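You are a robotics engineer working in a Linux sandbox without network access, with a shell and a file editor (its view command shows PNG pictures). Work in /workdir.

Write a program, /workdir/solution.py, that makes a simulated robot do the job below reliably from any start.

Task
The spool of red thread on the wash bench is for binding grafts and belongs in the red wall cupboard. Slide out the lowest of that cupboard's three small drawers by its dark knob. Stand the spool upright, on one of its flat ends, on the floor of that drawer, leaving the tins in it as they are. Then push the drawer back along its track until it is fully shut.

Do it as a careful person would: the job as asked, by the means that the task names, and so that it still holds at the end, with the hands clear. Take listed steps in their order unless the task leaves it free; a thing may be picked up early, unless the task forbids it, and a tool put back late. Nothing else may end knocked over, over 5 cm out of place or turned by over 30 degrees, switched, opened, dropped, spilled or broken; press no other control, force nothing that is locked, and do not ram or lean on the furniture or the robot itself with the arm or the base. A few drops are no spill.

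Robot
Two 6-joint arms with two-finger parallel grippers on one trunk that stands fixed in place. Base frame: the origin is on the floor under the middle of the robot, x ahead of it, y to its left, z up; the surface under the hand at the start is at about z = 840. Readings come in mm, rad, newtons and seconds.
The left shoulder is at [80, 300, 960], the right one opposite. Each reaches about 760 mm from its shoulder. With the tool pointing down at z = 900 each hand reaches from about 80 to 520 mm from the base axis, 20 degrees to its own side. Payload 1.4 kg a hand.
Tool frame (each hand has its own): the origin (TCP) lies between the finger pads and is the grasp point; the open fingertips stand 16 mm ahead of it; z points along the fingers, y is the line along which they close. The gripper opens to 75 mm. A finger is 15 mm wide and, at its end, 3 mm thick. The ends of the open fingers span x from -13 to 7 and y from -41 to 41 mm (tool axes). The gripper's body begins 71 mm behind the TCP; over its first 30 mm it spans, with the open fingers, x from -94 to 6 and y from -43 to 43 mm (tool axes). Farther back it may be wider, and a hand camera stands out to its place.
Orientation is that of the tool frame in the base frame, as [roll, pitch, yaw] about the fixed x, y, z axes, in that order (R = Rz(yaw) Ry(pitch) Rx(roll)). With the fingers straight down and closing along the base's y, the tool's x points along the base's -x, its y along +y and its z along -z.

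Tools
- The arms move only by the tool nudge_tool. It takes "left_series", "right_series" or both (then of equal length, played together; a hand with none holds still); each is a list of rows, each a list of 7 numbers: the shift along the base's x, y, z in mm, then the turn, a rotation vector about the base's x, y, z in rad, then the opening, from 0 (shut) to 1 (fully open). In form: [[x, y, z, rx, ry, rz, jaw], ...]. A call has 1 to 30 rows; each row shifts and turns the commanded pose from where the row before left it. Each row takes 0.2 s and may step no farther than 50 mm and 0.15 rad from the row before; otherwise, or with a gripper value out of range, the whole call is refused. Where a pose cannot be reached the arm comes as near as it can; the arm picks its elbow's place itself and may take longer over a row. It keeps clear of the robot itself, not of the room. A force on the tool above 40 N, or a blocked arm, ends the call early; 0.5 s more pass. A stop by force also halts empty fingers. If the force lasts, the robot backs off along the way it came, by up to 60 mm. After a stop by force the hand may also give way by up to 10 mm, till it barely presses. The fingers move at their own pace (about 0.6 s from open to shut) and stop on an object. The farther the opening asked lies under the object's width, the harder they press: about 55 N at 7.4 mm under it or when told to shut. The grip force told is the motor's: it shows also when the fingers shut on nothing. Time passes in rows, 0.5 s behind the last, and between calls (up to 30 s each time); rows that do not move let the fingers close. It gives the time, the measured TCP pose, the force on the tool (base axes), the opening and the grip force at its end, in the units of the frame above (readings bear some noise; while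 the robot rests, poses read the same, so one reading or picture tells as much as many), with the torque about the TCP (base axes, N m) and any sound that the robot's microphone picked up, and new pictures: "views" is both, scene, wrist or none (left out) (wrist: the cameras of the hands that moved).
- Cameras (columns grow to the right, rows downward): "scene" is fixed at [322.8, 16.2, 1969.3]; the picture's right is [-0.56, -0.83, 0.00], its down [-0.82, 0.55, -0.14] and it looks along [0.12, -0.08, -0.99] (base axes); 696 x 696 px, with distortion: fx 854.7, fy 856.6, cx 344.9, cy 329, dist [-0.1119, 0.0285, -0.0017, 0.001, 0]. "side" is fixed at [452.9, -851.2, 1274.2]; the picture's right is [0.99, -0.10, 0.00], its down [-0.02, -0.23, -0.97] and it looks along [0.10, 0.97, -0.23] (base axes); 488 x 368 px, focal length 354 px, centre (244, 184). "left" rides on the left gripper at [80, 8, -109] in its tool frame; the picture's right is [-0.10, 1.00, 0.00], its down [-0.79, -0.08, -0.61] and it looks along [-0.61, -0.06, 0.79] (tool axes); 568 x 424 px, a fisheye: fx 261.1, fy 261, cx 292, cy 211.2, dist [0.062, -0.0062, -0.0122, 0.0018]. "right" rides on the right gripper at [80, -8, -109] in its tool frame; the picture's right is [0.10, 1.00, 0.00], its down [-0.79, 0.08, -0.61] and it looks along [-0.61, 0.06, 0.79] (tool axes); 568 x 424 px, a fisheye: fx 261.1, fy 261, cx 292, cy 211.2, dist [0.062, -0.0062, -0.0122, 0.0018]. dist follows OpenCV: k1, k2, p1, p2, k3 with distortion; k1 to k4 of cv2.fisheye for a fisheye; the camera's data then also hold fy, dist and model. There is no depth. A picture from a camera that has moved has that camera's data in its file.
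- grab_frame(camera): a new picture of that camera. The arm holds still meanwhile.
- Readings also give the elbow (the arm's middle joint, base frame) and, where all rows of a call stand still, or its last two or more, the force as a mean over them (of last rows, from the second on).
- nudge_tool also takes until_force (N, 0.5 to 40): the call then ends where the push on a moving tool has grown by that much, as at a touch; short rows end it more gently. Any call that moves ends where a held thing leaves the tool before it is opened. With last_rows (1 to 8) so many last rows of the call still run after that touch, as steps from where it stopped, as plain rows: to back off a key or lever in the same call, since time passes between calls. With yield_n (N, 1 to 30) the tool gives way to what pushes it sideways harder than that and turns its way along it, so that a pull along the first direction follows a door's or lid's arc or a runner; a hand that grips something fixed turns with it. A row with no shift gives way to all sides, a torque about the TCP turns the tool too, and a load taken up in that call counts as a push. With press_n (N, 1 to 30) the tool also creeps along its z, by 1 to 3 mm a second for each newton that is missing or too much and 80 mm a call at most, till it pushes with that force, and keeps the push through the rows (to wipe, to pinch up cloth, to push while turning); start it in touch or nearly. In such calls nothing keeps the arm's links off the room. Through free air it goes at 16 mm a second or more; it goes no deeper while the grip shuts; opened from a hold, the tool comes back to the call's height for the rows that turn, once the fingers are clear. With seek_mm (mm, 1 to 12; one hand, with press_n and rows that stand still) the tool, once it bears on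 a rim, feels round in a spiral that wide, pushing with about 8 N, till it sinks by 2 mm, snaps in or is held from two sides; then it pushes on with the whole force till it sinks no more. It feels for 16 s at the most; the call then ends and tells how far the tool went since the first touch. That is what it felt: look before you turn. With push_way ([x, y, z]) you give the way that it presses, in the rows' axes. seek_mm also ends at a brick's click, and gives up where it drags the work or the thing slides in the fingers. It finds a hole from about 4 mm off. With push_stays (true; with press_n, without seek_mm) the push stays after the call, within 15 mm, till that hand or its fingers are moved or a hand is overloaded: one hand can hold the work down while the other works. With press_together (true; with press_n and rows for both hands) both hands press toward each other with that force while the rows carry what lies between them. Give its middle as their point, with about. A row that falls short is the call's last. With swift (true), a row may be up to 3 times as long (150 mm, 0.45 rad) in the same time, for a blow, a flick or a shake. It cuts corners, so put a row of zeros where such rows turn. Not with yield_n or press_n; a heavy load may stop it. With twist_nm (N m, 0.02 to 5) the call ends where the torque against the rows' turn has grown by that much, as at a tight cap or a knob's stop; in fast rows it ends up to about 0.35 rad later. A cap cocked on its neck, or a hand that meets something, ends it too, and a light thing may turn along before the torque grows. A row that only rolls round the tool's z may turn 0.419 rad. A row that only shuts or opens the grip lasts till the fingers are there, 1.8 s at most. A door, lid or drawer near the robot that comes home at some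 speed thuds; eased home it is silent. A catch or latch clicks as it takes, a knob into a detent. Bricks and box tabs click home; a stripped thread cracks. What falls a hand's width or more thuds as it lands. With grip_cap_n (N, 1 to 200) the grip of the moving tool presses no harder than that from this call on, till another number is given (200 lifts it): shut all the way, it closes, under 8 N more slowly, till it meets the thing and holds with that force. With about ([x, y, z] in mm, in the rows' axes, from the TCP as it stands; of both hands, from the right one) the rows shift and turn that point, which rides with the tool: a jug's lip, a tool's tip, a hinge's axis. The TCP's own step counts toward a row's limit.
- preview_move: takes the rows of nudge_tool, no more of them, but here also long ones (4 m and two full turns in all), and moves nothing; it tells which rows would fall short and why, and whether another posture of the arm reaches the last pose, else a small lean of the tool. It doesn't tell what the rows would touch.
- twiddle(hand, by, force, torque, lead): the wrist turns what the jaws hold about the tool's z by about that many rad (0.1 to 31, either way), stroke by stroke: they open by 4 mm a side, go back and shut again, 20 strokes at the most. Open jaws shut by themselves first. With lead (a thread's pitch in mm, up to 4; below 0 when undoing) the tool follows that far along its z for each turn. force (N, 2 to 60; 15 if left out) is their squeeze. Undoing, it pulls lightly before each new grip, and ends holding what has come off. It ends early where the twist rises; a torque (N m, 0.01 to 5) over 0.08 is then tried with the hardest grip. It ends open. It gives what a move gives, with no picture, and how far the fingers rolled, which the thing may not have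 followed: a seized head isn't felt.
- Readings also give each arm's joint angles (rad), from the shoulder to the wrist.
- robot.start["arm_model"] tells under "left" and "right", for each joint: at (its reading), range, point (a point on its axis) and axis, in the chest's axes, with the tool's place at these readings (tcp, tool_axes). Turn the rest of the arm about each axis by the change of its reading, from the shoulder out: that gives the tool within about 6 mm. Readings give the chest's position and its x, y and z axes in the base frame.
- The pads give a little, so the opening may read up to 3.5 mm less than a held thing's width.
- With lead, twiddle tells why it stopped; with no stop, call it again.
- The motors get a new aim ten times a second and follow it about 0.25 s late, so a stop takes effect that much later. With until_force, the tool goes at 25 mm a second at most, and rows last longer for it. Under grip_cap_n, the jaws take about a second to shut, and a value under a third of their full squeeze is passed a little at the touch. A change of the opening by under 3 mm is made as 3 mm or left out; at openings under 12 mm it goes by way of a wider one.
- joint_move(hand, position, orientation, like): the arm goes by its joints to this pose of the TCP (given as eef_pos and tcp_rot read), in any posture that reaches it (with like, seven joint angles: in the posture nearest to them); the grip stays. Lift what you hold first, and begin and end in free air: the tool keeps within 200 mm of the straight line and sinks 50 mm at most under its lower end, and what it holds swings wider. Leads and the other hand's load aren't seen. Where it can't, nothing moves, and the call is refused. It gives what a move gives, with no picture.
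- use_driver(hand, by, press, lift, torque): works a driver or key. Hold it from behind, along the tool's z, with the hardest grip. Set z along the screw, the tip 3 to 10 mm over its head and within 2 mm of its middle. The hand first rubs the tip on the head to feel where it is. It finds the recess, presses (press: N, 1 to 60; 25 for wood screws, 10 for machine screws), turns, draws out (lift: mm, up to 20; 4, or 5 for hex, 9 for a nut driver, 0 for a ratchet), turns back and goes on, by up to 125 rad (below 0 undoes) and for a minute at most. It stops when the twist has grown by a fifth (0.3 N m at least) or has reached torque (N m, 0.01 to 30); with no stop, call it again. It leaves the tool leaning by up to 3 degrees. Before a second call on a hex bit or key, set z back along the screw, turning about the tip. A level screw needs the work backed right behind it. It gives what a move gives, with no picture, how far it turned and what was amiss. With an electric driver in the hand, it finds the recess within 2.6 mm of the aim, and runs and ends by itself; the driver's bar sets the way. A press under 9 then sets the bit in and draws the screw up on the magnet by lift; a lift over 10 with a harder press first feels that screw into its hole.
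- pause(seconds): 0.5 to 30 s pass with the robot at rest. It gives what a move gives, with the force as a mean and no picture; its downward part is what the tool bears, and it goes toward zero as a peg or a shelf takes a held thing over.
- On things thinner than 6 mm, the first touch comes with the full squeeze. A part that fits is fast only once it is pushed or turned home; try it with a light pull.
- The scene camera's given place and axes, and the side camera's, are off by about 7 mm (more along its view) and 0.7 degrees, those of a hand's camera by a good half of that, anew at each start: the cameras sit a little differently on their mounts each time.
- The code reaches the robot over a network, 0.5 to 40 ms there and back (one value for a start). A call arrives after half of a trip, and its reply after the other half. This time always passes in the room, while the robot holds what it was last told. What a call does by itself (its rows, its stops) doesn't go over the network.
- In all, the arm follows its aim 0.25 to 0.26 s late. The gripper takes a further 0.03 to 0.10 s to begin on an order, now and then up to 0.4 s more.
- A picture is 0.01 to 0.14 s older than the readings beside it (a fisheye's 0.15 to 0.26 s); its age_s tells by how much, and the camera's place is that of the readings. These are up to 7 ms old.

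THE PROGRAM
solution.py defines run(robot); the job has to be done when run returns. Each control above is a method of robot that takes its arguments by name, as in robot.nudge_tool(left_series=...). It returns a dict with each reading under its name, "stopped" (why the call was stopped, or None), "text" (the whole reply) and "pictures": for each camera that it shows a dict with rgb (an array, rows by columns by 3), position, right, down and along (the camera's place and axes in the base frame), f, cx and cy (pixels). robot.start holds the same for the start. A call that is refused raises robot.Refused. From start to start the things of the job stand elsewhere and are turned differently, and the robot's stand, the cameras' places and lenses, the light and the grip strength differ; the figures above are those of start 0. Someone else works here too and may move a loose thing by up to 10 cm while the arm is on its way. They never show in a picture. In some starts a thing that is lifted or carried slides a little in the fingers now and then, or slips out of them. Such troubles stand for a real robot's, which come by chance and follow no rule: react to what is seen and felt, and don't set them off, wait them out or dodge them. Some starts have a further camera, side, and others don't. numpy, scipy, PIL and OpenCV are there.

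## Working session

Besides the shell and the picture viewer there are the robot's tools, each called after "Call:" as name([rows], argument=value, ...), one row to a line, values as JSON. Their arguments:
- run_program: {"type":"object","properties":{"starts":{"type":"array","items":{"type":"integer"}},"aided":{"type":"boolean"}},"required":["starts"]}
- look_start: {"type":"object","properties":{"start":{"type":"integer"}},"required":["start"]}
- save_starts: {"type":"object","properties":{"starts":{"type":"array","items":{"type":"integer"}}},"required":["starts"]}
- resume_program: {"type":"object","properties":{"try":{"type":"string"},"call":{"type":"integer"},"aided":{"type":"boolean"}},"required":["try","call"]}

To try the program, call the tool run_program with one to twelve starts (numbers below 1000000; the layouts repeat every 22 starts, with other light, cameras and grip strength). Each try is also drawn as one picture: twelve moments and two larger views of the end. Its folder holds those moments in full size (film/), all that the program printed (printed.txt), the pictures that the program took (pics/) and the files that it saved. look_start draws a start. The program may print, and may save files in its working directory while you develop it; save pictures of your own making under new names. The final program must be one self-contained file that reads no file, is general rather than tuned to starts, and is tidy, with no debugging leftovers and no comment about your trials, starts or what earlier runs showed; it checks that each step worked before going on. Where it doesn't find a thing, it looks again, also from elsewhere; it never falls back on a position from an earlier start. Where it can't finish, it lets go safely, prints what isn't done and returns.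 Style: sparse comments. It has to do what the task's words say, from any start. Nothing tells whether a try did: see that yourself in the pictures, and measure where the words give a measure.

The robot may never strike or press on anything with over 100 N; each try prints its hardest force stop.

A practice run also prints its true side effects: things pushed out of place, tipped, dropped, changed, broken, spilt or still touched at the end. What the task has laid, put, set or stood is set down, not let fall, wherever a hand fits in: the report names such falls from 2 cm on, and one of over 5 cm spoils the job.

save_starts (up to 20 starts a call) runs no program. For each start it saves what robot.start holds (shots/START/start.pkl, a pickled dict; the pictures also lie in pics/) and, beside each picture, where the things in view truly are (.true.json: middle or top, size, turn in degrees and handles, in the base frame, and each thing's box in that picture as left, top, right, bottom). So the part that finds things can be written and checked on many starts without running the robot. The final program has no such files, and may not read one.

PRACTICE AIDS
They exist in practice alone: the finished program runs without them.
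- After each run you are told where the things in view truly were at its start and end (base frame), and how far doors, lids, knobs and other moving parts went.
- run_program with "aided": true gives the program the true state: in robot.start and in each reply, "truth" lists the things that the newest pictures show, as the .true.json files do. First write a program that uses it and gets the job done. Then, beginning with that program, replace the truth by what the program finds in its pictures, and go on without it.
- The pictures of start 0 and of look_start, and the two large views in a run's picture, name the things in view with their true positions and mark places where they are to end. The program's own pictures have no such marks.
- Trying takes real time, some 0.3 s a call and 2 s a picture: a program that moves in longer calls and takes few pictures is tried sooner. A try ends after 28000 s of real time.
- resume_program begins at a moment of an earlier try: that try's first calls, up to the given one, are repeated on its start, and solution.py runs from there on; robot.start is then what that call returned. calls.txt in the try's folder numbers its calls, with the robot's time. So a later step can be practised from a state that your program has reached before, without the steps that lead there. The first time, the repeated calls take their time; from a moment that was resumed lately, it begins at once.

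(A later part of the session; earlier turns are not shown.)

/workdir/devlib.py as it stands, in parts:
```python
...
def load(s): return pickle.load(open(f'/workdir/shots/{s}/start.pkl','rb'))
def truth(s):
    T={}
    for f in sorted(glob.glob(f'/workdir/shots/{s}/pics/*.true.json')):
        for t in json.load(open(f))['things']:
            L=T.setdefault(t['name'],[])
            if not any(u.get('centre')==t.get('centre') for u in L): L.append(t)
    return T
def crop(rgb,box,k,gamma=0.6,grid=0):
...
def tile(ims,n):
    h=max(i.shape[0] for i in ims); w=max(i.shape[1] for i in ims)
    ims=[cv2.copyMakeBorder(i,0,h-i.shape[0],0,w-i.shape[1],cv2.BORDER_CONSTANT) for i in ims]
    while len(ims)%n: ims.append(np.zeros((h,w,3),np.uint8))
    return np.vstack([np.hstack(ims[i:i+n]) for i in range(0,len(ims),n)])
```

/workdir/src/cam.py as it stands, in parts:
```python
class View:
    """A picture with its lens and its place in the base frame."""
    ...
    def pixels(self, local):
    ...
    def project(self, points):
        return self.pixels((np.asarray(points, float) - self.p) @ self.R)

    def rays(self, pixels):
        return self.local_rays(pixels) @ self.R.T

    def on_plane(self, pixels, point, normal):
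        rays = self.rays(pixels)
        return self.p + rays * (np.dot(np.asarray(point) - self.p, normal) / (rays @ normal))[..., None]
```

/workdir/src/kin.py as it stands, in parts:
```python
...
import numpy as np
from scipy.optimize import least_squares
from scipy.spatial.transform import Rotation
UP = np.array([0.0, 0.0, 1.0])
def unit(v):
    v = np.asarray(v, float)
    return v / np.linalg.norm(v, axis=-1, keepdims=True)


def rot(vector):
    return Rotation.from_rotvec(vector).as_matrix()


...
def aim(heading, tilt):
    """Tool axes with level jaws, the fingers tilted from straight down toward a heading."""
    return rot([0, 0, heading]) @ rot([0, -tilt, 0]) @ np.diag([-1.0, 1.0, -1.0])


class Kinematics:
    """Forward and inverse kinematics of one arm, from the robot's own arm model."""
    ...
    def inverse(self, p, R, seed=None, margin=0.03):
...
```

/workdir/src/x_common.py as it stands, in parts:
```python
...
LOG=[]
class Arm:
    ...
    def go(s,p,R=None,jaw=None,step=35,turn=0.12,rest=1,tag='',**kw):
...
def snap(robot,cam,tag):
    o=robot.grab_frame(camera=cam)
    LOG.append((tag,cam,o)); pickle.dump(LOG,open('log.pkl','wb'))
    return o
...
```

```bash
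cd /workdir; grep -v "^\[{" runs/005_start0/printed.txt | sed -n 8,28p | cut -c1-130; python3 -c "
from devlib import *
L=pickle.load(open('runs/005_start0/log.pkl','rb'))
print([(i,t,c) for i,(t,c,o) in enumerate(L)])
ims=[crop(L[i][2]['pictures'][L[i][1]]['rgb'],(0,0,568,424),1,0.75) for i in (3,4,7,8,10,11,12,13,9)]
cv2.imwrite('tmp/a.png',tile(ims,3))
"
```

```text
 left t 13.0 cmd [ 580.  -30. 1156.] err [4.  1.8 4.8] rot [-0.7 -0.9  0.4] F [ 7.3 -5.9  2.6] gap 21.3 q [ 0.745  0.557  1.192 -0
[11.8]
 left t 14.3 cmd [ 559.  -30. 1156.] err [5.5 1.7 4.5] rot [-0.8 -0.9  0.4] F [ 6.3 -5.9  2.7] gap 21.3 q [ 7.730e-01  4.940e-01  
[31.1]
 left t 15.6 cmd [ 538.  -30. 1156.] err [6.3 1.1 4.5] rot [-0.9 -0.8  0.4] F [ 6.4 -4.4  3.6] gap 21.3 q [ 0.805  0.435  1.374 -0
[51.5, None]
 left t 16.9 cmd [ 517.  -30. 1156.] err [4.7 1.1 4.2] rot [-0.9 -0.7  0.3] F [ 7.2 -6.3  2.9] gap 21.3 q [ 8.410e-01  3.720e-01  
[74.2, None]
 left t 18.3 cmd [ 496.  -30. 1156.] err [5.5 0.8 4. ] rot [-1.  -0.7  0.4] F [ 6.3 -4.4  2.7] gap 21.3 q [ 0.876  0.319  1.531 -0
[94.3, None]
 left t 19.6 cmd [ 475.  -30. 1156.] err [5.4 0.7 3.8] rot [-1.1 -0.5  0.3] F [ 5.1 -3.5  2.4] gap 21.3 q [ 0.915  0.269  1.595 -0
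[115.8, None]
 left t 20.9 cmd [ 454.  -30. 1156.] err [5.  0.4 3.5] rot [-1.2 -0.6  0.3] F [ 5.1 -3.9  2.2] gap 21.3 q [ 0.956  0.22   1.658 -0
[137.3, None]
 left t 22.2 cmd [ 433.  -30. 1156.] err [5.9 0.1 3.4] rot [-1.2 -0.4  0.3] F [ 5.3 -4.8  2.5] gap 21.3 q [ 0.998  0.176  1.707 -0
[157.6, None]
 left t 24.9 cmd [ 433.  -30. 1156.] err [6.5 0.6 3.1] rot [-1.2 -0.4  0.3] F [-0.2  0.   0.6] gap 52.4 q [ 0.997  0.178  1.709 -0
 left t 26.0 cmd [ 393.  -30. 1156.] err [ 2.1 -2.3 -2.4] rot [ 0.5  0.4 -0.3] F [ 1.9 -3.9  1.2] gap 52.4 q [ 1.1    0.103  1.798
 left t 28.2 cmd [ 370  200 1200] err [-13.9 -12.9 -21. ] rot [0.8 3.6 0.3] F [-1.8  0.4 -1.2] gap 75.0 q [ 0.19  -0.45   1.749  0
 left t 29.1 cmd [ 440  120 1280] err [ -87.8   74.9 -107.9] rot [-0.1  4.1 -4.7] F [-1.6 -0.2  0.6] gap 75.0 q [ 0.199 -0.447  1.
 left t 30.8 cmd [ 400  250 1200] err [ -83.5   72.6 -102.9] rot [-1.   3.  -4.5] F [ 1.  -0.5  2.4] gap 75.0 q [-0.41  -0.541  1.
[(0, 'look3', 'left'), (1, 'look4', 'left'), (2, 'look5', 'left'), (3, 'gripped', 'left'), (4, 'open', 'left'), (5, 'open', 'scene'), (6, 'open', 'side'), (7, 'back', 'left'), (8, 'above', 'left'), (9, 'open', 'scene'), (10, 'above', 'right'), (11, 'above', 'right'), (12, 'above', 'right'), (13, 'open', 'side')]
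```

View /workdir/tmp/a.png

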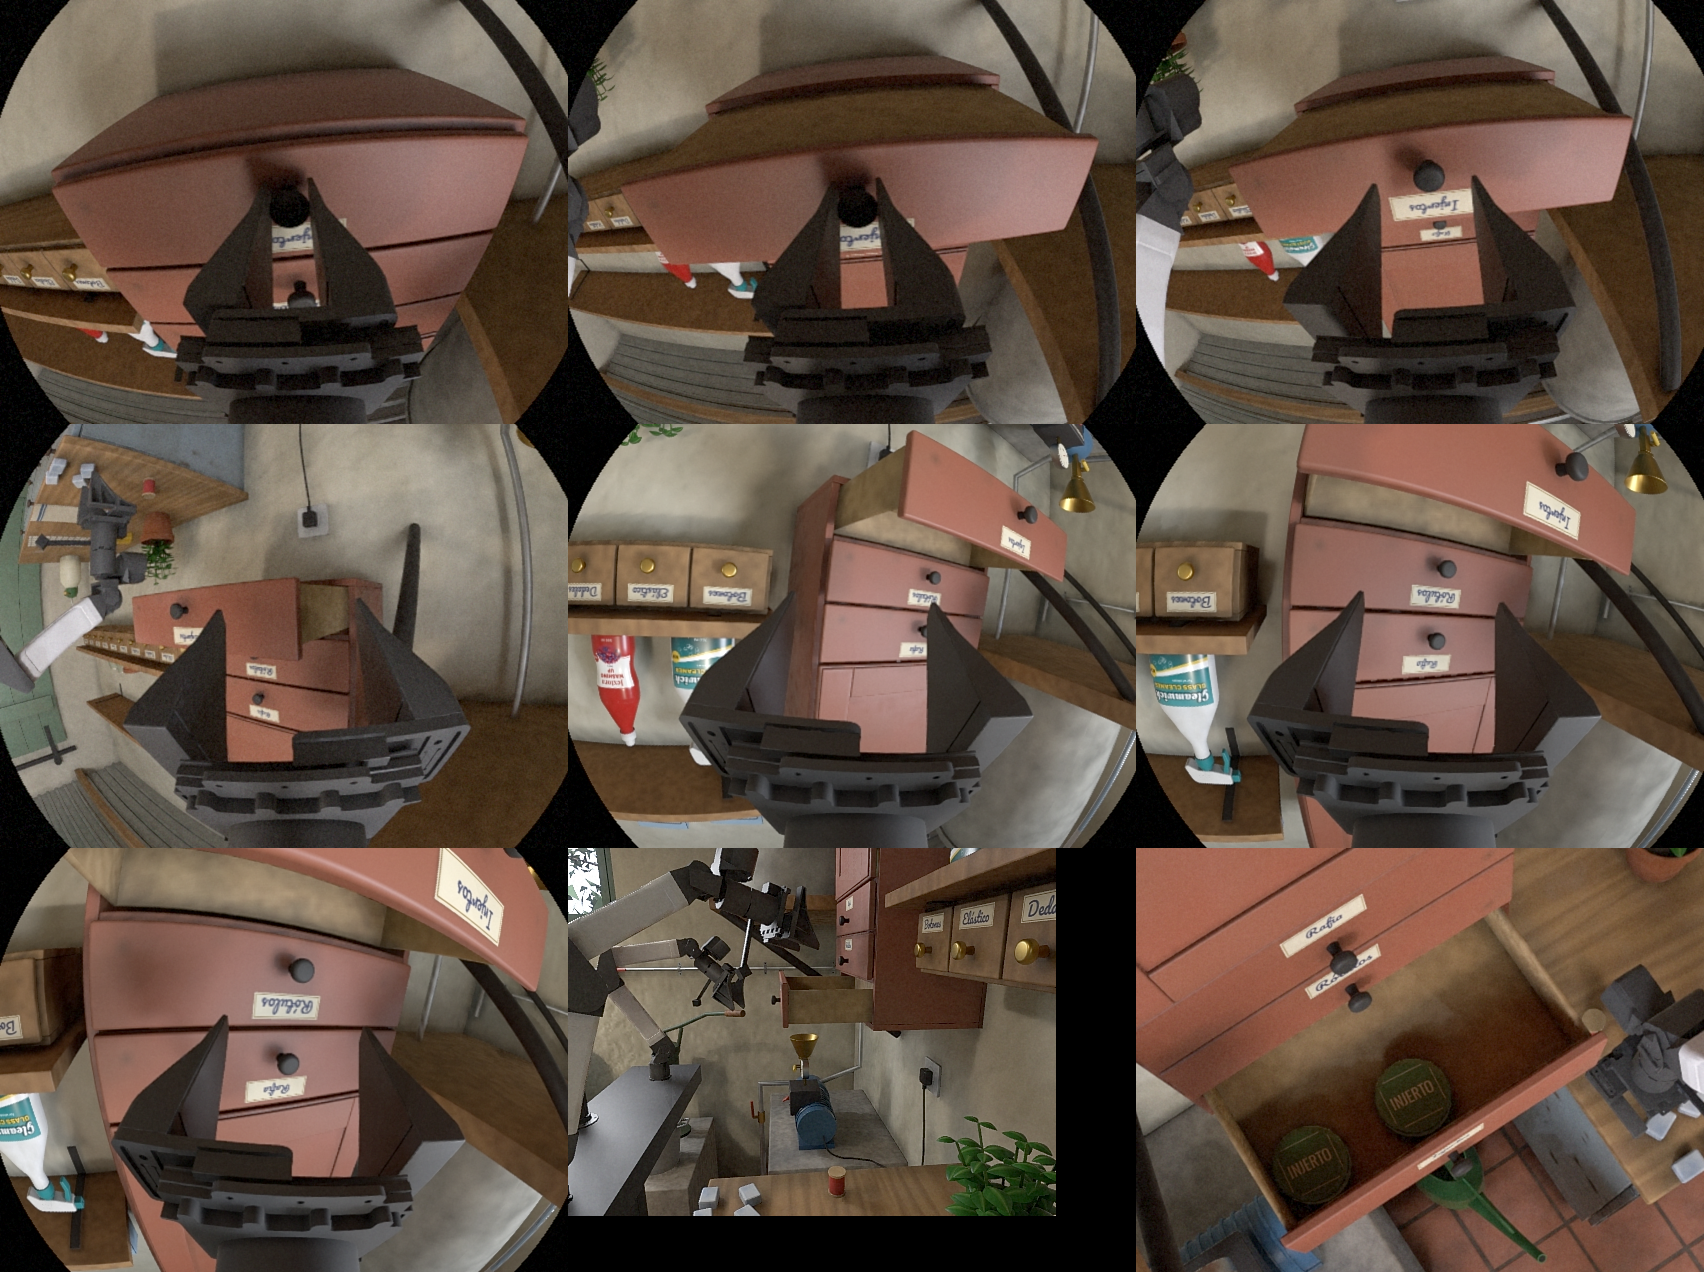

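```bash
cd /workdir; grep -v "^\[{" runs/005_start0/printed.txt | sed -n 26,29p | cut -c100-400; python3 -c "
from devlib import *
L=pickle.load(open('runs/005_start0/log.pkl','rb'))
a=crop(L[9][2]['pictures']['scene']['rgb'],(40,30,500,430),2,0.7,grid=20)
b=crop(L[13][2]['pictures']['side']['rgb'],(160,40,330,200),5,0.7,grid=10)
cv2.imwrite('tmp/a.png',tile([a,b],2))
"
```

```text
75.0 q [ 0.19  -0.45   1.749  0.738  1.196 -0.155] stopped in row 8 (left hand): the arm was blocked; the commanded pose is now the measured one
] gap 75.0 q [ 0.199 -0.447  1.731  0.796  1.264 -0.127] stopped in row 2 (left hand): the arm was blocked (forearm on something outside); the commanded pose is now the measured one
] gap 75.0 q [-0.41  -0.541  1.963  0.944  0.935 -0.504] None
gap 75.0 q [ 0.012 -0.314  1.983  0.778  1.578  0.007] None
```

View /workdir/tmp/a.png

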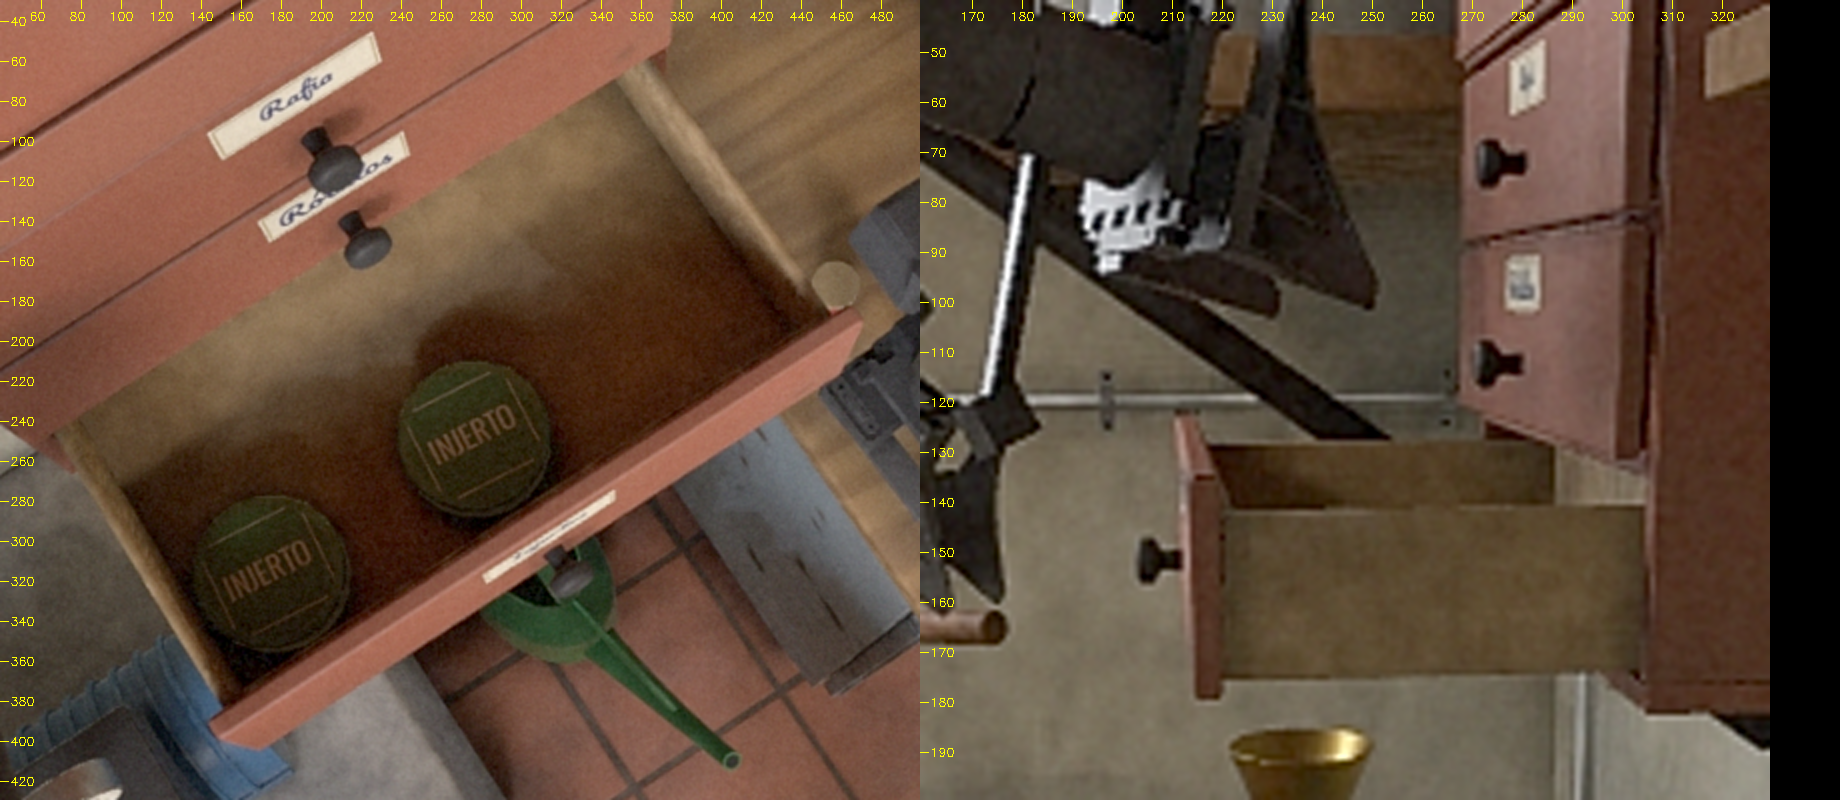

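```bash
cd /workdir; cat src/kin.py src/cam.py > geo.py; python3 - <<'E'
from geo import *
from devlib import *
def tri(obs,cam='side',k=488/480):
    A=np.zeros((3,3));b=np.zeros(3);L=[]
    for s,px in obs:
        v=View(load(s)['pictures'][cam]); kn=np.array(truth(s)['grafting drawer'][0]['handles'][0])
        d=v.rays(np.array(px,float)*k); M=np.eye(3)-np.outer(d,d); A+=M; b+=M@(v.p-kn); L.append((M,v.p-kn))
    x=np.linalg.solve(A,b); return np.round(x),[round(float(np.linalg.norm(M@(x-p)))) for M,p in L]
print('shelf corner',tri([(1,(130,48)),(4,(118,58)),(5,(110,46)),(8,(125,88)),(9,(120,46)),(10,(72,58))]))
print('bracket top',tri([(1,(148,52)),(7,(145,75)),(11,(190,66)),(4,(135,60)),(9,(142,50)),(10,(45,65))]))
print('bracket low',tri([(10,(232,146)),(7,(320,191)),(11,(365,188)),(0,(325,184))]))
print('rshelf corner top',tri([(1,(330,76)),(2,(337,70)),(4,(314,77)),(5,(372,73)),(9,(365,74)),(10,(355,66)),(8,(311,106))]))
print('r drawers low corner',tri([(1,(354,136)),(2,(360,128)),(4,(338,133)),(5,(400,140)),(9,(385,137)),(10,(370,123))]))
print('cupboard low right front',tri([(1,(299,177)),(2,(319,175)),(4,(303,180)),(5,(352,177)),(9,(335,177)),(10,(326,164))]))
print('cupboard low right back',tri([(1,(382,171)),(2,(404,168)),(4,(387,173)),(5,(429,164)),(9,(404,162))]))
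L=pickle.load(open('runs/005_start0/log.pkl','rb'))
sc=View(L[9][2]['pictures']['scene']); sd=View(L[13][2]['pictures']['side'])
print('check',sc.project([[525,-29,1161],[523,88,1161],[440,-30,1157],[598,-30,1246],[598,-30,1334]]).round(1).tolist(), sd.project([[440,-30,1157],[598,-30,1246],[598,-30,1334]]).round(1).tolist())
for n,px,z in (('front top R outer',(470,190),1200),('front top R inner',(463,183),1200),('front top L outer',(151,397),1200),('front top L inner',(144,387),1200),('side R outer',(446,171),1190),('side R inner',(438,176),1190),('side R outer',(358,62),1190),('side R in',(349,66),1190),('tin',(277,249),1161),('tin',(176,317),1161)):
    print(n,sc.on_plane(px,[0,0,z],UP).round(1))
for n,px,y in (('front top',(213,135),-200),('front top in',(220,135),-200),('front bot',(217,179),-200),('side top',(221,141.5),-185),('side top',(304,140.5),-185),('side bot',(221,175),-185),('upper front bot',(302,131),-200),('knob tip',(203,151.5),-30),('knob head back',(207,151.5),-30),('knob base',(212,151.5),-30),('knob top',(205,147),-30),('knob bot',(205,156),-30)):
    print(n,sd.on_plane(px,[0,y,0],[0,1,0]).round(1))
E
```

```text
shelf corner (array([-377.,  186.,  228.]), [25, 24, 37, 35, 8, 17])
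bracket top (array([-299.,  384.,  205.]), [2, 2, 17, 5, 9, 17])
bracket low (array([ 251.,  277., -162.]), [1, 7, 3, 6])
rshelf corner top (array([  39., -214.,  196.]), [9, 6, 9, 3, 3, 5, 12])
r drawers low corner (array([  78., -257.,   77.]), [9, 8, 7, 18, 2, 7])
cupboard low right front (array([  14., -193.,  -28.]), [30, 8, 10, 12, 8, 10])
cupboard low right back (array([ 192., -235.,  -11.]), [28, 17, 15, 6, 9])
check [[268.0, 247.9], [167.4, 315.9], [317.2, 320.2], [215.8, 158.0], [199.3, 120.4]] [[201.4, 151.5], [269.5, 112.0], [270.1, 72.0]]
front top R outer [ 457.  -213.9 1200. ]
front top R inner [ 466.2 -212.3 1200. ]
front top L outer [ 458.9  136.5 1200. ]
front top L inner [ 470.1  137.1 1200. ]
side R outer [ 486.7 -208.6 1190. ]
side R inner [ 486.8 -199.4 1190. ]
side R outer [ 624.9 -200.6 1190. ]
side R in [ 626.2 -191.  1190. ]
tin [ 519.2  -35.7 1161. ]
tin [ 517.4   81.6 1161. ]
front top [ 464.4 -200.  1211.1]
front top in [ 477.2 -200.  1211. ]
front bot [ 470.3 -200.  1128.8]
side top [ 479.4 -185.  1197.4]
side top [ 638.8 -185.  1197.4]
side bot [ 478.4 -185.  1133.2]
upper front bot [ 630.1 -200.  1216.9]
knob tip [ 443.6  -30.  1156.9]
knob head back [ 452.8  -30.  1156.7]
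knob base [ 464.4  -30.  1156.6]
knob top [ 448.5  -30.  1167.3]
knob bot [ 447.9  -30.  1146.3]
```

```bash
cd /workdir
python3 - <<'E'
from geo import *
from devlib import *
ims=[]
for side in ('left','right'):
    A=np.mean([load(s)['pictures'][side]['rgb'].astype(float) for s in range(40)],0)
    st=load(0); v=View(st['pictures'][side]); R=Rotation.from_euler('xyz',st[side+'_tcp_rot']).as_matrix(); p=np.array(st[side+'_eef_pos'])
    print(side,(R.T@(v.p-p)).round(2),(R.T@v.R).T.round(4).tolist())
    print(v.project(np.array([[7,-37.5,16],[7,37.5,16],[0,37.5,16],[0,0,0],[7,37.5,-60],[-13,37.5,0]])@R.T+p).round(1).tolist())
    print(np.std([Rotation.from_euler('xyz',load(s)[side+'_tcp_rot']).as_matrix().T@(load(s)['pictures'][side]['position']-np.array(load(s)[side+'_eef_pos'])) for s in range(40)],0))
L=pickle.load(open('runs/003_start0/log.pkl','rb'))
a=crop(L[8][2]['pictures']['right']['rgb'],(100,150,480,350),4,0.6,grid=20)
cv2.imwrite('tmp/a.png',a)
E
```

```text
left [  79.37    7.87 -108.87] [[-0.0968, 0.9953, 0.0015], [-0.7875, -0.0757, -0.6116], [-0.6086, -0.0604, 0.7912]]
[[225.3, 183.2], [358.3, 172.1], [357.8, 182.9], [292.0, 204.5], [401.6, 285.7], [362.3, 218.3]]
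[0.53555076 0.54646706 0.15997066]
right [  79.86   -7.51 -109.42] [[0.0989, 0.9951, 0.0003], [-0.7869, 0.0784, -0.6121], [-0.6091, 0.0603, 0.7908]]
[[225.5, 172.0], [357.8, 183.4], [355.0, 193.5], [291.2, 204.4], [397.4, 297.0], [354.7, 228.1]]
[0.71319803 0.77792563 0.24548058]
```

View /workdir/tmp/a.png

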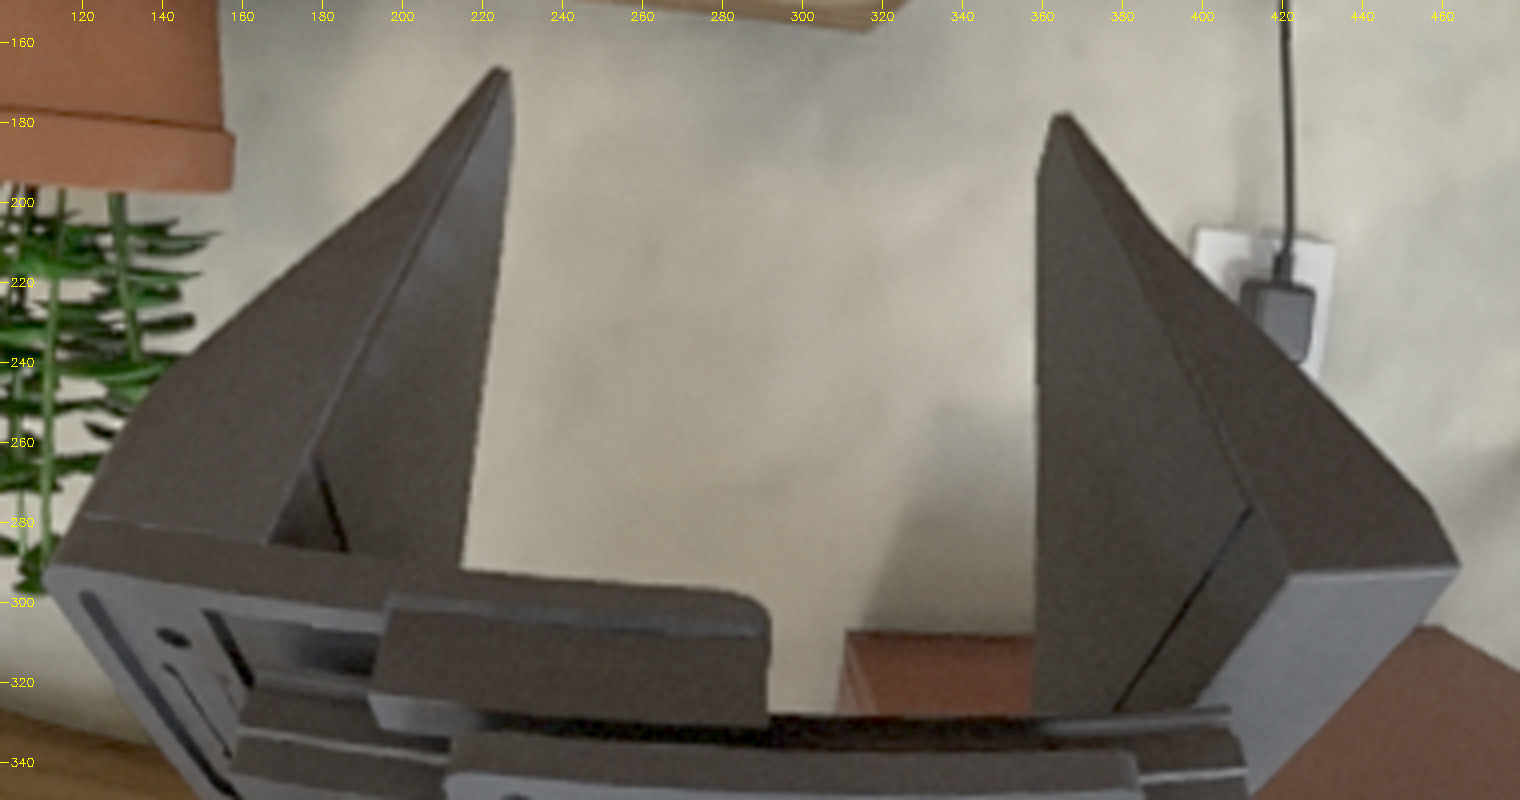

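```bash
cd /workdir; cat > src/edge.py <<'E'


def sample(image, pixels):
    flat = np.asarray(pixels, np.float32).reshape(-1, 2)
    values = map_coordinates(image, flat[:, ::-1].T, order=1, mode="nearest")
    return values.reshape(np.shape(pixels)[:-1])


def find_edges(image, at, inward, reach, ridge=False):
    """Searches along `inward` for the best rise (or dark line); gives offsets and contrasts."""
    steps = np.arange(-reach - 3, reach + 3.01, 0.5)
    along = inward[:, ::-1] * [1, -1]
    line = at[:, None] + steps[:, None] * inward[:, None]
    profile = np.mean([sample(image, line + k * along[:, None]) for k in (-1, 0, 1)], 0)
    n = len(steps)
    if ridge:
        rise = np.minimum(profile[:, :n - 12], profile[:, 12:]) - profile[:, 6:n - 6]
        level = np.maximum(profile[:, :n - 12], profile[:, 12:])
    else:
        rise = profile[:, 7:n - 5] + profile[:, 8:n - 4] - profile[:, 5:n - 7] - profile[:, 4:n - 8]
        level = profile[:, 8:n - 4] + profile[:, 4:n - 8]
    steps = steps[6:-6]
    best = np.argmax(rise * (1 - 0.4 * (steps / reach) ** 2), 1)
    rows, inner = np.arange(len(at)), np.clip(best, 1, len(steps) - 2)
    a, b, c = (rise[rows, inner + k] for k in (-1, 0, 1))
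    offset = steps[inner] + 0.5 * np.clip(0.5 * (a - c) / np.minimum(a - 2 * b + c, -1e-6), -1, 1)
    contrast = np.where(best == inner, b / (np.abs(level[rows, inner]) + 10), 0)
    return offset, contrast


def fit_outline(view, outline, x0, sigma, reaches):
    """Fits parameters so that a model's outline lies on the picture's edges.

    outline(x) lists groups (image, points, tangents, bright_sides, ridge, weight) in the camera's frame.
    Gives the parameters and, for each group, the share of its points that found their edge.
    """
    x = np.array(x0, float)
    size = np.array(view.rgb.shape[1::-1])
    for reach in reaches:
        found = []
        for image, points, tangents, sides, ridge, weight in outline(x):
            at = view.pixels(points)
            normal = unit((view.pixels(points + tangents) - at)[:, ::-1] * [1, -1] + 1e-9)
            normal *= np.where(np.sum(normal * (view.pixels(points + sides) - at), 1) < 0, -1, 1)[:, None]
            offset, contrast = find_edges(image, at, normal, reach, ridge)
            seen = np.all((at > 3) & (at < size - 4), 1) * weight
            found.append((at + offset[:, None] * normal, normal, seen * np.clip(contrast / 0.08 - 0.4, 0, 1), seen))

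        def misses(x):
            return [np.sum((view.pixels(g[1]) - f[0]) * f[1], 1) for g, f in zip(outline(x), found)]

        weights = np.concatenate([f[2] for f in found])
        scale = 0.25 * reach + 0.2
        for _ in range(3):
            miss = np.concatenate(misses(x))
            J = np.array([np.concatenate(misses(x + d)) - miss for d in np.diag(0.01 * np.array(sigma))]).T / 0.01
            w = weights / (1 + (miss / scale) ** 2) ** 2 / scale ** 2
            x = x - sigma * np.linalg.solve(J.T @ (w[:, None] * J) + np.eye(len(x)), J.T @ (w * miss) + (x - x0) / sigma)
    shares = [np.sum(f[2] * (np.abs(m) < 1.2)) / max(np.sum(f[3]), 1e-6) for f, m in zip(found, misses(x))]
    return x, shares
E
sed -i 's/^from scipy.optimize import least_squares/from scipy.ndimage import map_coordinates/' src/kin.py
cat src/kin.py src/cam.py src/edge.py > geo.py
cat > t_fing.py <<'E'
from geo import *
from devlib import *
M={}
for side in ('left','right'):
    ps=[];Rs=[]
    for s in range(40):
        st=load(s); v=View(st['pictures'][side]); R=Rotation.from_euler('xyz',st[side+'_tcp_rot']).as_matrix(); p=np.array(st[side+'_eef_pos'])
        ps.append(R.T@(v.p-p)); Rs.append(R.T@v.R)
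    M[side]=(np.mean(ps,0),Rotation.from_matrix(Rs).mean().as_matrix()); print(side,M[side][0].round(2),M[side][1].T.round(4).tolist())
L=pickle.load(open('runs/003_start0/log.pkl','rb'))
v=View(L[8][2]['pictures']['right']); v.p,v.R=M['right']
from scipy.optimize import least_squares
p0=v.p.copy()
def r(d):
    v.p=p0+d; return np.r_[(v.project([[7,-37.5,16],[7,37.5,16]])-[[227,167.5],[362.5,178]]).ravel(),d*0.02]
d=least_squares(r,np.zeros(3)).x; print(d,r(d))
for px in [(222,167),(210,182),(200,195),(170,220),(150,238),(135,252),(120,278),(110,293),(367.5,178),(380,195),(392,210),(425,243),(456,275),(464,290)]:
    print(px,v.on_plane(px,[6.5,0,0],[1,0,0]).round(1))
for px in [(228,178),(227,190),(224,220),(219.5,255),(215,290)]: print(px,v.on_plane(px,[0,-37.5,0],[0,1,0]).round(1))
for px in [(359,193),(358.5,220),(358.5,255),(358,290),(357.5,325)]: print(px,v.on_plane(px,[0,37.5,0],[0,1,0]).round(1))
E
python3 t_fing.py
```

```text
left [  80.09    7.83 -109.06] [[-0.0972, 0.9953, 0.0], [-0.7871, -0.0768, -0.612], [-0.6091, -0.0595, 0.7909]]
right [  80.16   -7.8  -109.43] [[0.0979, 0.9952, 0.0003], [-0.787, 0.0776, -0.612], [-0.6091, 0.0597, 0.7908]]
[-4.50879469 -1.01822988  1.50988543] [ 0.04173386 -0.61818726 -0.07058842  0.63606382 -0.09017589 -0.0203646
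  0.03019771]
(222, 167) [  6.5 -40.4  16.4]
(210, 182) [  6.5 -43.    0.4]
(200, 195) [  6.5 -44.7 -11.3]
(170, 220) [  6.5 -52.4 -30.4]
(150, 238) [  6.5 -56.7 -41.9]
(135, 252) [  6.5 -59.6 -49.8]
(120, 278) [  6.5 -60.  -62.1]
(110, 293) [  6.5 -60.9 -68.6]
(367.5, 178) [ 6.5 41.2 18.3]
(380, 195) [ 6.5 44.1  1.5]
(392, 210) [  6.5  46.9 -11. ]
(425, 243) [  6.5  56.1 -33.4]
(456, 275) [  6.5  63.9 -51.5]
(464, 290) [  6.5  64.1 -59.1]
(228, 178) [ -0.8 -37.5  17.2]
(227, 190) [ -6.3 -37.5  13.2]
(224, 220) [-18.5 -37.5   1.5]
(219.5, 255) [-29.2 -37.5 -15. ]
(215, 290) [-38.1 -37.5 -31.6]
(359, 193) [-2.  37.5 14.9]
(358.5, 220) [-12.6  37.5   3.3]
(358.5, 255) [-24.3  37.5 -12.6]
(358, 290) [-35.4  37.5 -28.1]
(357.5, 325) [-45.3  37.5 -43.9]
```

```bash
cd /workdir; cat > t_fing2.py <<'E'
from geo import *
from devlib import *
from scipy.optimize import least_squares
M={'left':(np.array([80.1,7.8,-109.2]),Rotation.from_matrix(np.array([[-0.0975,0.9952,0],[-0.787,-0.0771,-0.612],[-0.6091,-0.0596,0.7909]]).T).as_matrix()),
   'right':(np.array([80.1,-7.8,-109.2]),Rotation.from_matrix(np.array([[0.0975,0.9952,0],[-0.787,0.0771,-0.612],[-0.6091,0.0596,0.7909]]).T).as_matrix())}
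def model(m):
    outer=np.array([[6,m[0],13],[6,m[1],-10],[6,m[2],-30],[6,m[3],-46]]); inner=np.array([[m[4],0,11],[m[5],0,0],[m[6],0,-14],[m[7],0,-28]])
    P=[];T=[];S=[]
    for sg in (-1,1):
        f=np.array([1,sg,1]); o=np.array([0,sg*37.5,0])
        for line,side in ((outer,[0,1,0]),(inner,[0,-1,0])):
            for a,b in zip(line[:-1],line[1:]):
                for t in (.17,.5,.83): P.append((a+t*(b-a))*f+o);T.append(unit(b-a)*f);S.append(side*f)
        for e in (1.2,1.5,1.8): P.append(np.array([6,e,m[8]])*f+o);T.append([0,1,0]);S.append([0,0,1])
    return np.array(P),np.array(T,float),np.array(S,float)
m=np.array([3.6,8.2,15.7,21.5,-7,-17,-26.5,-35.5,16.5])
V=[(side,View(load(s)['pictures'][side])) for side in ('left','right') for s in range(40)]
for it in range(3):
    obs=[];X=[];SH=[]
    P,T,S=model(m)
    for side,v in V:
        p,R=M[side]; img=cv2.GaussianBlur(v.rgb.astype(np.float32).mean(2),(0,0),0.7)
        ol=lambda x:[(img,(P-p-x)@R,T@R,S@R,False,np.ones(len(P)))]
        x,sh=fit_outline(v,ol,np.zeros(3),np.full(3,3.0),(10,6,3,2))
        X.append(x);SH.append(sh[0])
        g=ol(x)[0]; at=v.pixels(g[1]); n=unit((v.pixels(g[1]+g[2])-at)[:,::-1]*[1,-1]); n*=np.sign(np.sum(n*(v.pixels(g[1]+g[3])-at),1))[:,None]
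        off,c=find_edges(img,at,n,3); obs.append((at+off[:,None]*n,n,np.clip(c/.08-.4,0,1)))
    X=np.array(X); SH=np.array(SH); good=[i for i in range(80) if SH[i]>0.45]
    print(SH.round(1),len(good)); 
    for k in (0,1):
        g=[i for i in good if i//40==k]
        if g: print(X[g].mean(0).round(2),X[g].std(0).round(2))
    def r(z):
        P=model(z[:9])[0]; out=[]
        for j,i in enumerate(good):
            side,v=V[i]; p,R=M[side]; x=z[9+3*j:12+3*j]; f=obs[i]
            out+= [np.sum((v.pixels((P-p-x)@R)-f[0])*f[1],1)*f[2]/0.4, x/6]
        return np.concatenate(out)
    z=least_squares(r,np.r_[m,X[good].ravel()],loss='soft_l1',max_nfev=12).x; m=z[:9]; print(m.round(1))
E
time python3 t_fing2.py
```

```text
[0.7 0.1 0.4 0.3 0.4 0.6 0.5 0.4 0.5 0.5 0.7 0.7 0.4 0.3 0.5 0.3 0.5 0.5
 0.9 0.5 0.5 0.6 0.8 0.4 0.1 0.4 0.5 0.3 0.3 0.4 0.2 0.4 0.5 0.5 0.2 0.5
 0.1 0.3 0.3 0.6 0.4 0.6 0.9 0.4 0.6 0.8 0.7 0.7 0.2 0.8 0.3 0.7 0.8 0.8
 0.7 0.8 0.8 0.1 0.7 0.4 0.7 0.3 0.5 0.6 0.9 0.7 0.7 0.8 0.7 0.8 0.9 0.8
 0.7 0.7 0.8 0.7 0.7 0.9 0.8 0.9] 53
[ 1.   -0.6  -1.59] [2.04 1.6  2.01]
[-0.39  0.5   0.69] [2.47 2.2  2.37]
[  3.3   7.3  15.5  22.  -10.7 -19.7 -28.7 -38.   16.2]
[0.8 0.2 0.4 0.4 0.5 0.6 0.5 0.4 0.6 0.6 0.8 0.8 0.3 0.2 0.6 0.3 0.6 0.4
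 0.9 0.5 0.6 0.6 0.8 0.4 0.2 0.4 0.5 0.3 0.4 0.3 0.2 0.5 0.9 0.4 0.2 0.5
 0.1 0.4 0.3 0.7 0.2 0.6 0.9 0.4 0.6 0.8 0.7 0.8 0.1 0.8 0.7 0.7 0.9 0.8
 0.7 0.9 0.8 0.1 0.7 0.9 0.7 0.3 0.3 0.6 0.9 0.7 0.7 0.9 0.7 0.8 0.9 0.8
 0.8 0.8 0.8 0.8 0.7 0.9 0.8 0.9] 54
[ 0.46 -0.15 -0.89] [2.03 1.59 2.53]
[-1.06  0.42  2.04] [2.89 2.22 2.86]
[  3.1   7.1  15.4  22.  -11.2 -20.2 -29.2 -38.5  16.3]
[0.8 0.2 0.5 0.4 0.5 0.6 0.6 0.4 0.6 0.6 0.8 0.8 0.3 0.3 0.6 0.3 0.6 0.4
 0.9 0.5 0.6 0.6 0.8 0.4 0.2 0.4 0.5 0.3 0.4 0.3 0.2 0.4 0.9 0.4 0.2 0.5
 0.1 0.4 0.3 0.7 0.2 0.6 0.9 0.4 0.6 0.5 0.7 0.7 0.1 0.8 0.7 0.7 0.9 0.8
 0.7 0.9 0.8 0.1 0.7 0.9 0.7 0.3 0.3 0.6 0.9 0.7 0.7 0.9 0.7 0.2 0.9 0.8
 0.8 0.8 0.8 0.8 0.7 0.9 0.8 0.8] 53
[ 0.41 -0.17 -0.57] [1.91 1.51 2.47]
[-1.03  0.41  2.23] [2.73 2.25 2.76]
[  3.2   7.1  15.4  22.1 -11.2 -20.2 -29.2 -38.5  16.4]
real	0m12.835s
user	0m14.933s
sys	0m0.131s
```

```bash
cd /workdir; cat > t_cup.py <<'E'
from geo import *
from devlib import *
from scipy.optimize import least_squares
L=pickle.load(open('runs/003_start0/log.pkl','rb'))
v=View(L[3][2]['pictures']['left']); K=np.array([598,-30,1157.])
p0,R0=v.p.copy(),v.R.copy()
def r(x):
    v.p=p0+x[:3]; v.R=rot(x[3:])@R0
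    return np.r_[(v.project(K+[[4,0,0],[4,0,88.5],[4,0,177]])-[[289,158.5],[300,247.5],[306.5,301]]).ravel(),x[:3]/8,x[3:]/0.04]
x=least_squares(r,np.zeros(6)).x; print(x.round(3),r(x).round(1))
for n,px in (('l0',(249.5,181.5)),('l0',(335,172.5)),('l0',(335.5,197)),('l0',(254.5,205.5)),('l1',(267,255)),('l1',(335,248.5)),('l1',(335.5,264)),('l1',(270.5,270.5)),('l2',(279.5,302)),('l2',(335,297.5)),('gap',(230,215)),('gap',(350,202.5)),('gap2',(230,277.5)),('gap2',(360,266)),('gap3',(230,317)),('botL',(93,146)),('botR',(487,106))):
    print(n,(v.on_plane(px,K+[22,0,0],[1,0,0])-K).round(1))
L2=pickle.load(open('runs/005_start0/log.pkl','rb'))
a=crop(L2[11][2]['pictures']['right']['rgb'],(120,0,540,270),4,0.7,grid=20)
cv2.imwrite('tmp/a.png',a)
E
python3 t_cup.py
```

```text
[ 7.200e-01  1.370e-01 -4.555e+00  9.000e-03  1.000e-02  1.000e-03] [ 0.  -0.1 -0.  -0.  -0.   0.1  0.1  0.  -0.6  0.2  0.2  0. ]
l0 [ 22.  -35.9  25.8]
l0 [22.  34.5 24.9]
l0 [22.  34.6 49. ]
l0 [ 22.  -36.3  50.5]
l1 [ 22.  -35.9 114.2]
l1 [ 22.   34.1 112.4]
l1 [ 22.   34.8 136.6]
l1 [ 22.  -36.3 139.4]
l2 [ 22.  -35.3 203.3]
l2 [ 22.   35.  201.9]
gap [ 22.  -61.   58.6]
gap [22.  47.5 56.2]
gap2 [ 22.  -85.3 148.3]
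gap2 [ 22.   62.2 144. ]
gap3 [  22.  -111.2  238.3]
botL [  22.  -170.8  -30.4]
botR [ 22.  163.9 -29.4]
```

View /workdir/tmp/a.png

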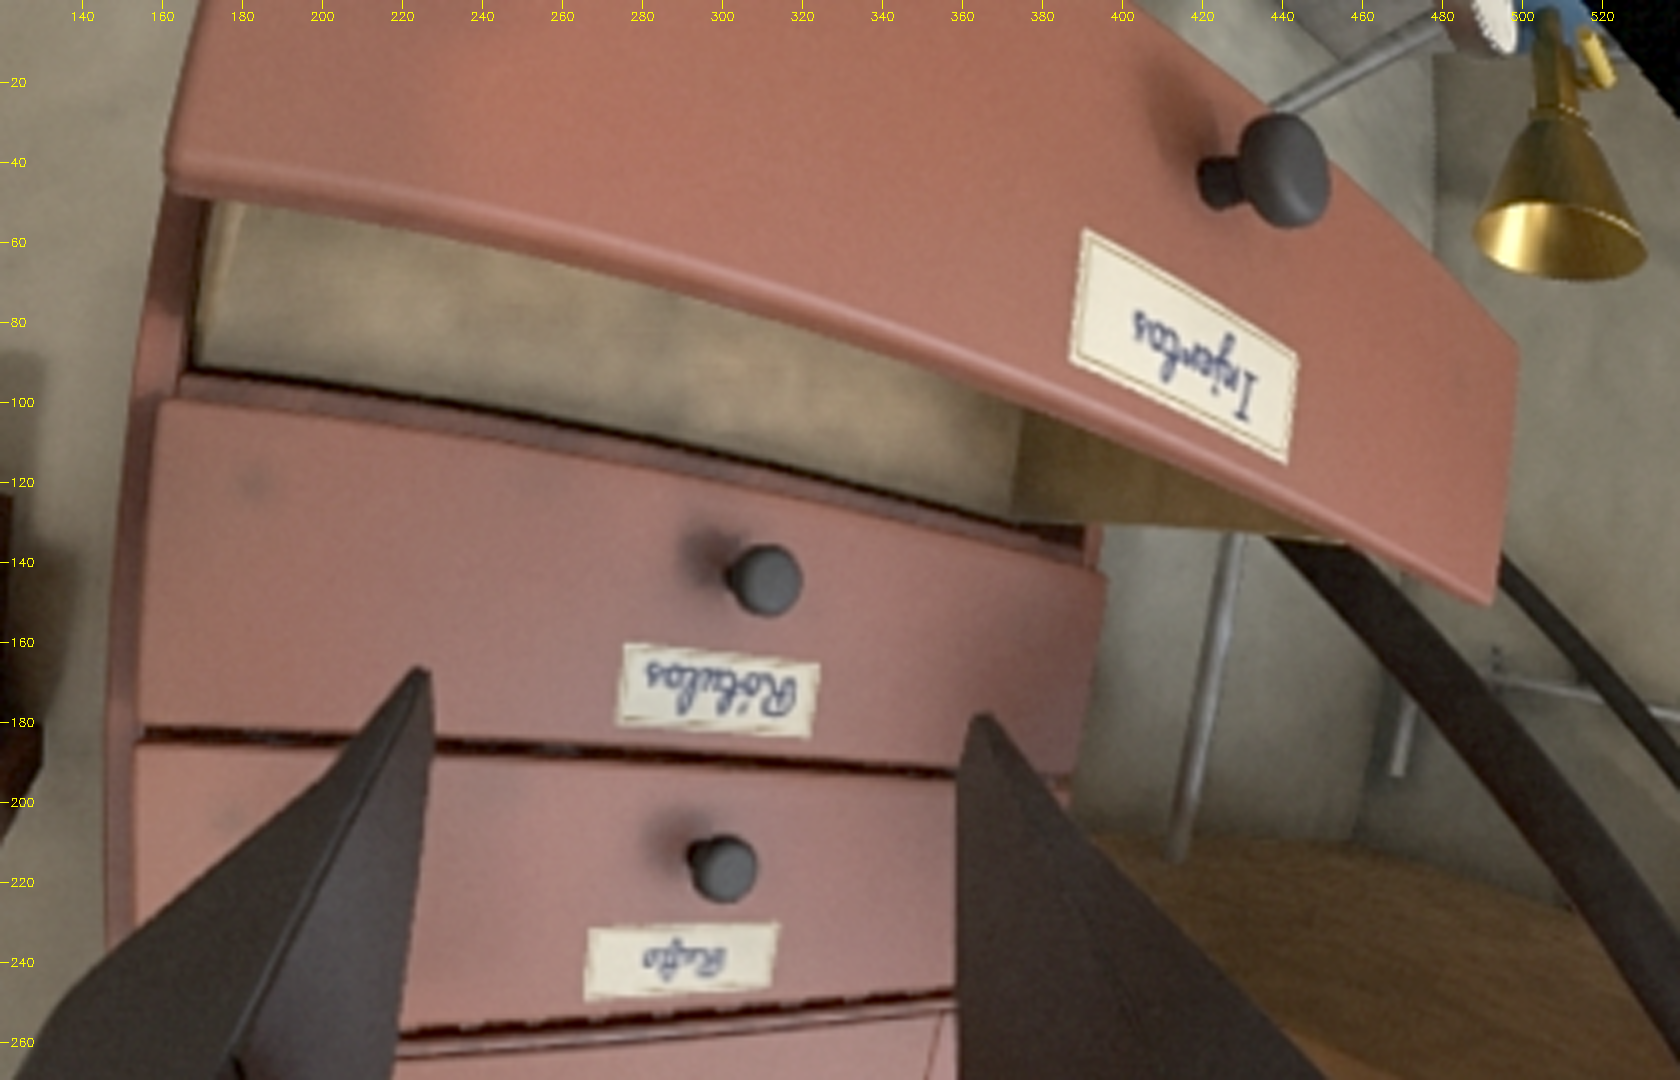

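```bash
cd /workdir
cat > src/x3.py <<'E'

def run(robot):
    Rr=Arm(robot,'right')
    Rr.go(Rr.cp+[-30,0,150],aim(0,0.7))
    fw=aim(0,math.pi/2)
    Rr.go([500,-400,1180],fw,jaw=0.4)
    Rr.go([540,-590,1200],fw,jaw=0.4); snap(robot,'side','side'); LOG.append(('o','',Rr.o))
    Rr.go([540,-635,1215],rot([-math.pi/2,0,0])@fw,jaw=0.4); snap(robot,'side','a'); LOG.append(('o','',Rr.o))
    Rr.go([540,-590,1200],fw,jaw=0.4)
    Rr.go([540,-545,1215],rot([math.pi/2,0,0])@fw,jaw=0.4); snap(robot,'side','b'); LOG.append(('o','',Rr.o))
    snap(robot,'right','b')
E
cat src/kin.py src/cam.py src/x_common.py src/x3.py > solution.py; python3 -c "
from solution import *
from devlib import *
k=Kinematics(load(0),'right');fw=aim(0,math.pi/2)
for p,R in (([540,-590,1200],fw),([540,-635,1215],rot([-math.pi/2,0,0])@fw),([540,-545,1215],rot([math.pi/2,0,0])@fw)): print(k.inverse(np.array(p),R))"
```

```text
[-7.46786300e-01  3.20540155e-01  1.35736998e+00 -1.07026519e-01
  8.24039581e-01 -2.89462936e-04]
[-0.74840868  0.31433543  1.48081334 -0.2245779   0.82236715 -1.57069824]
[-0.74485051  0.30910256  1.48761483 -0.22605481  0.82606495  1.57071654]
```

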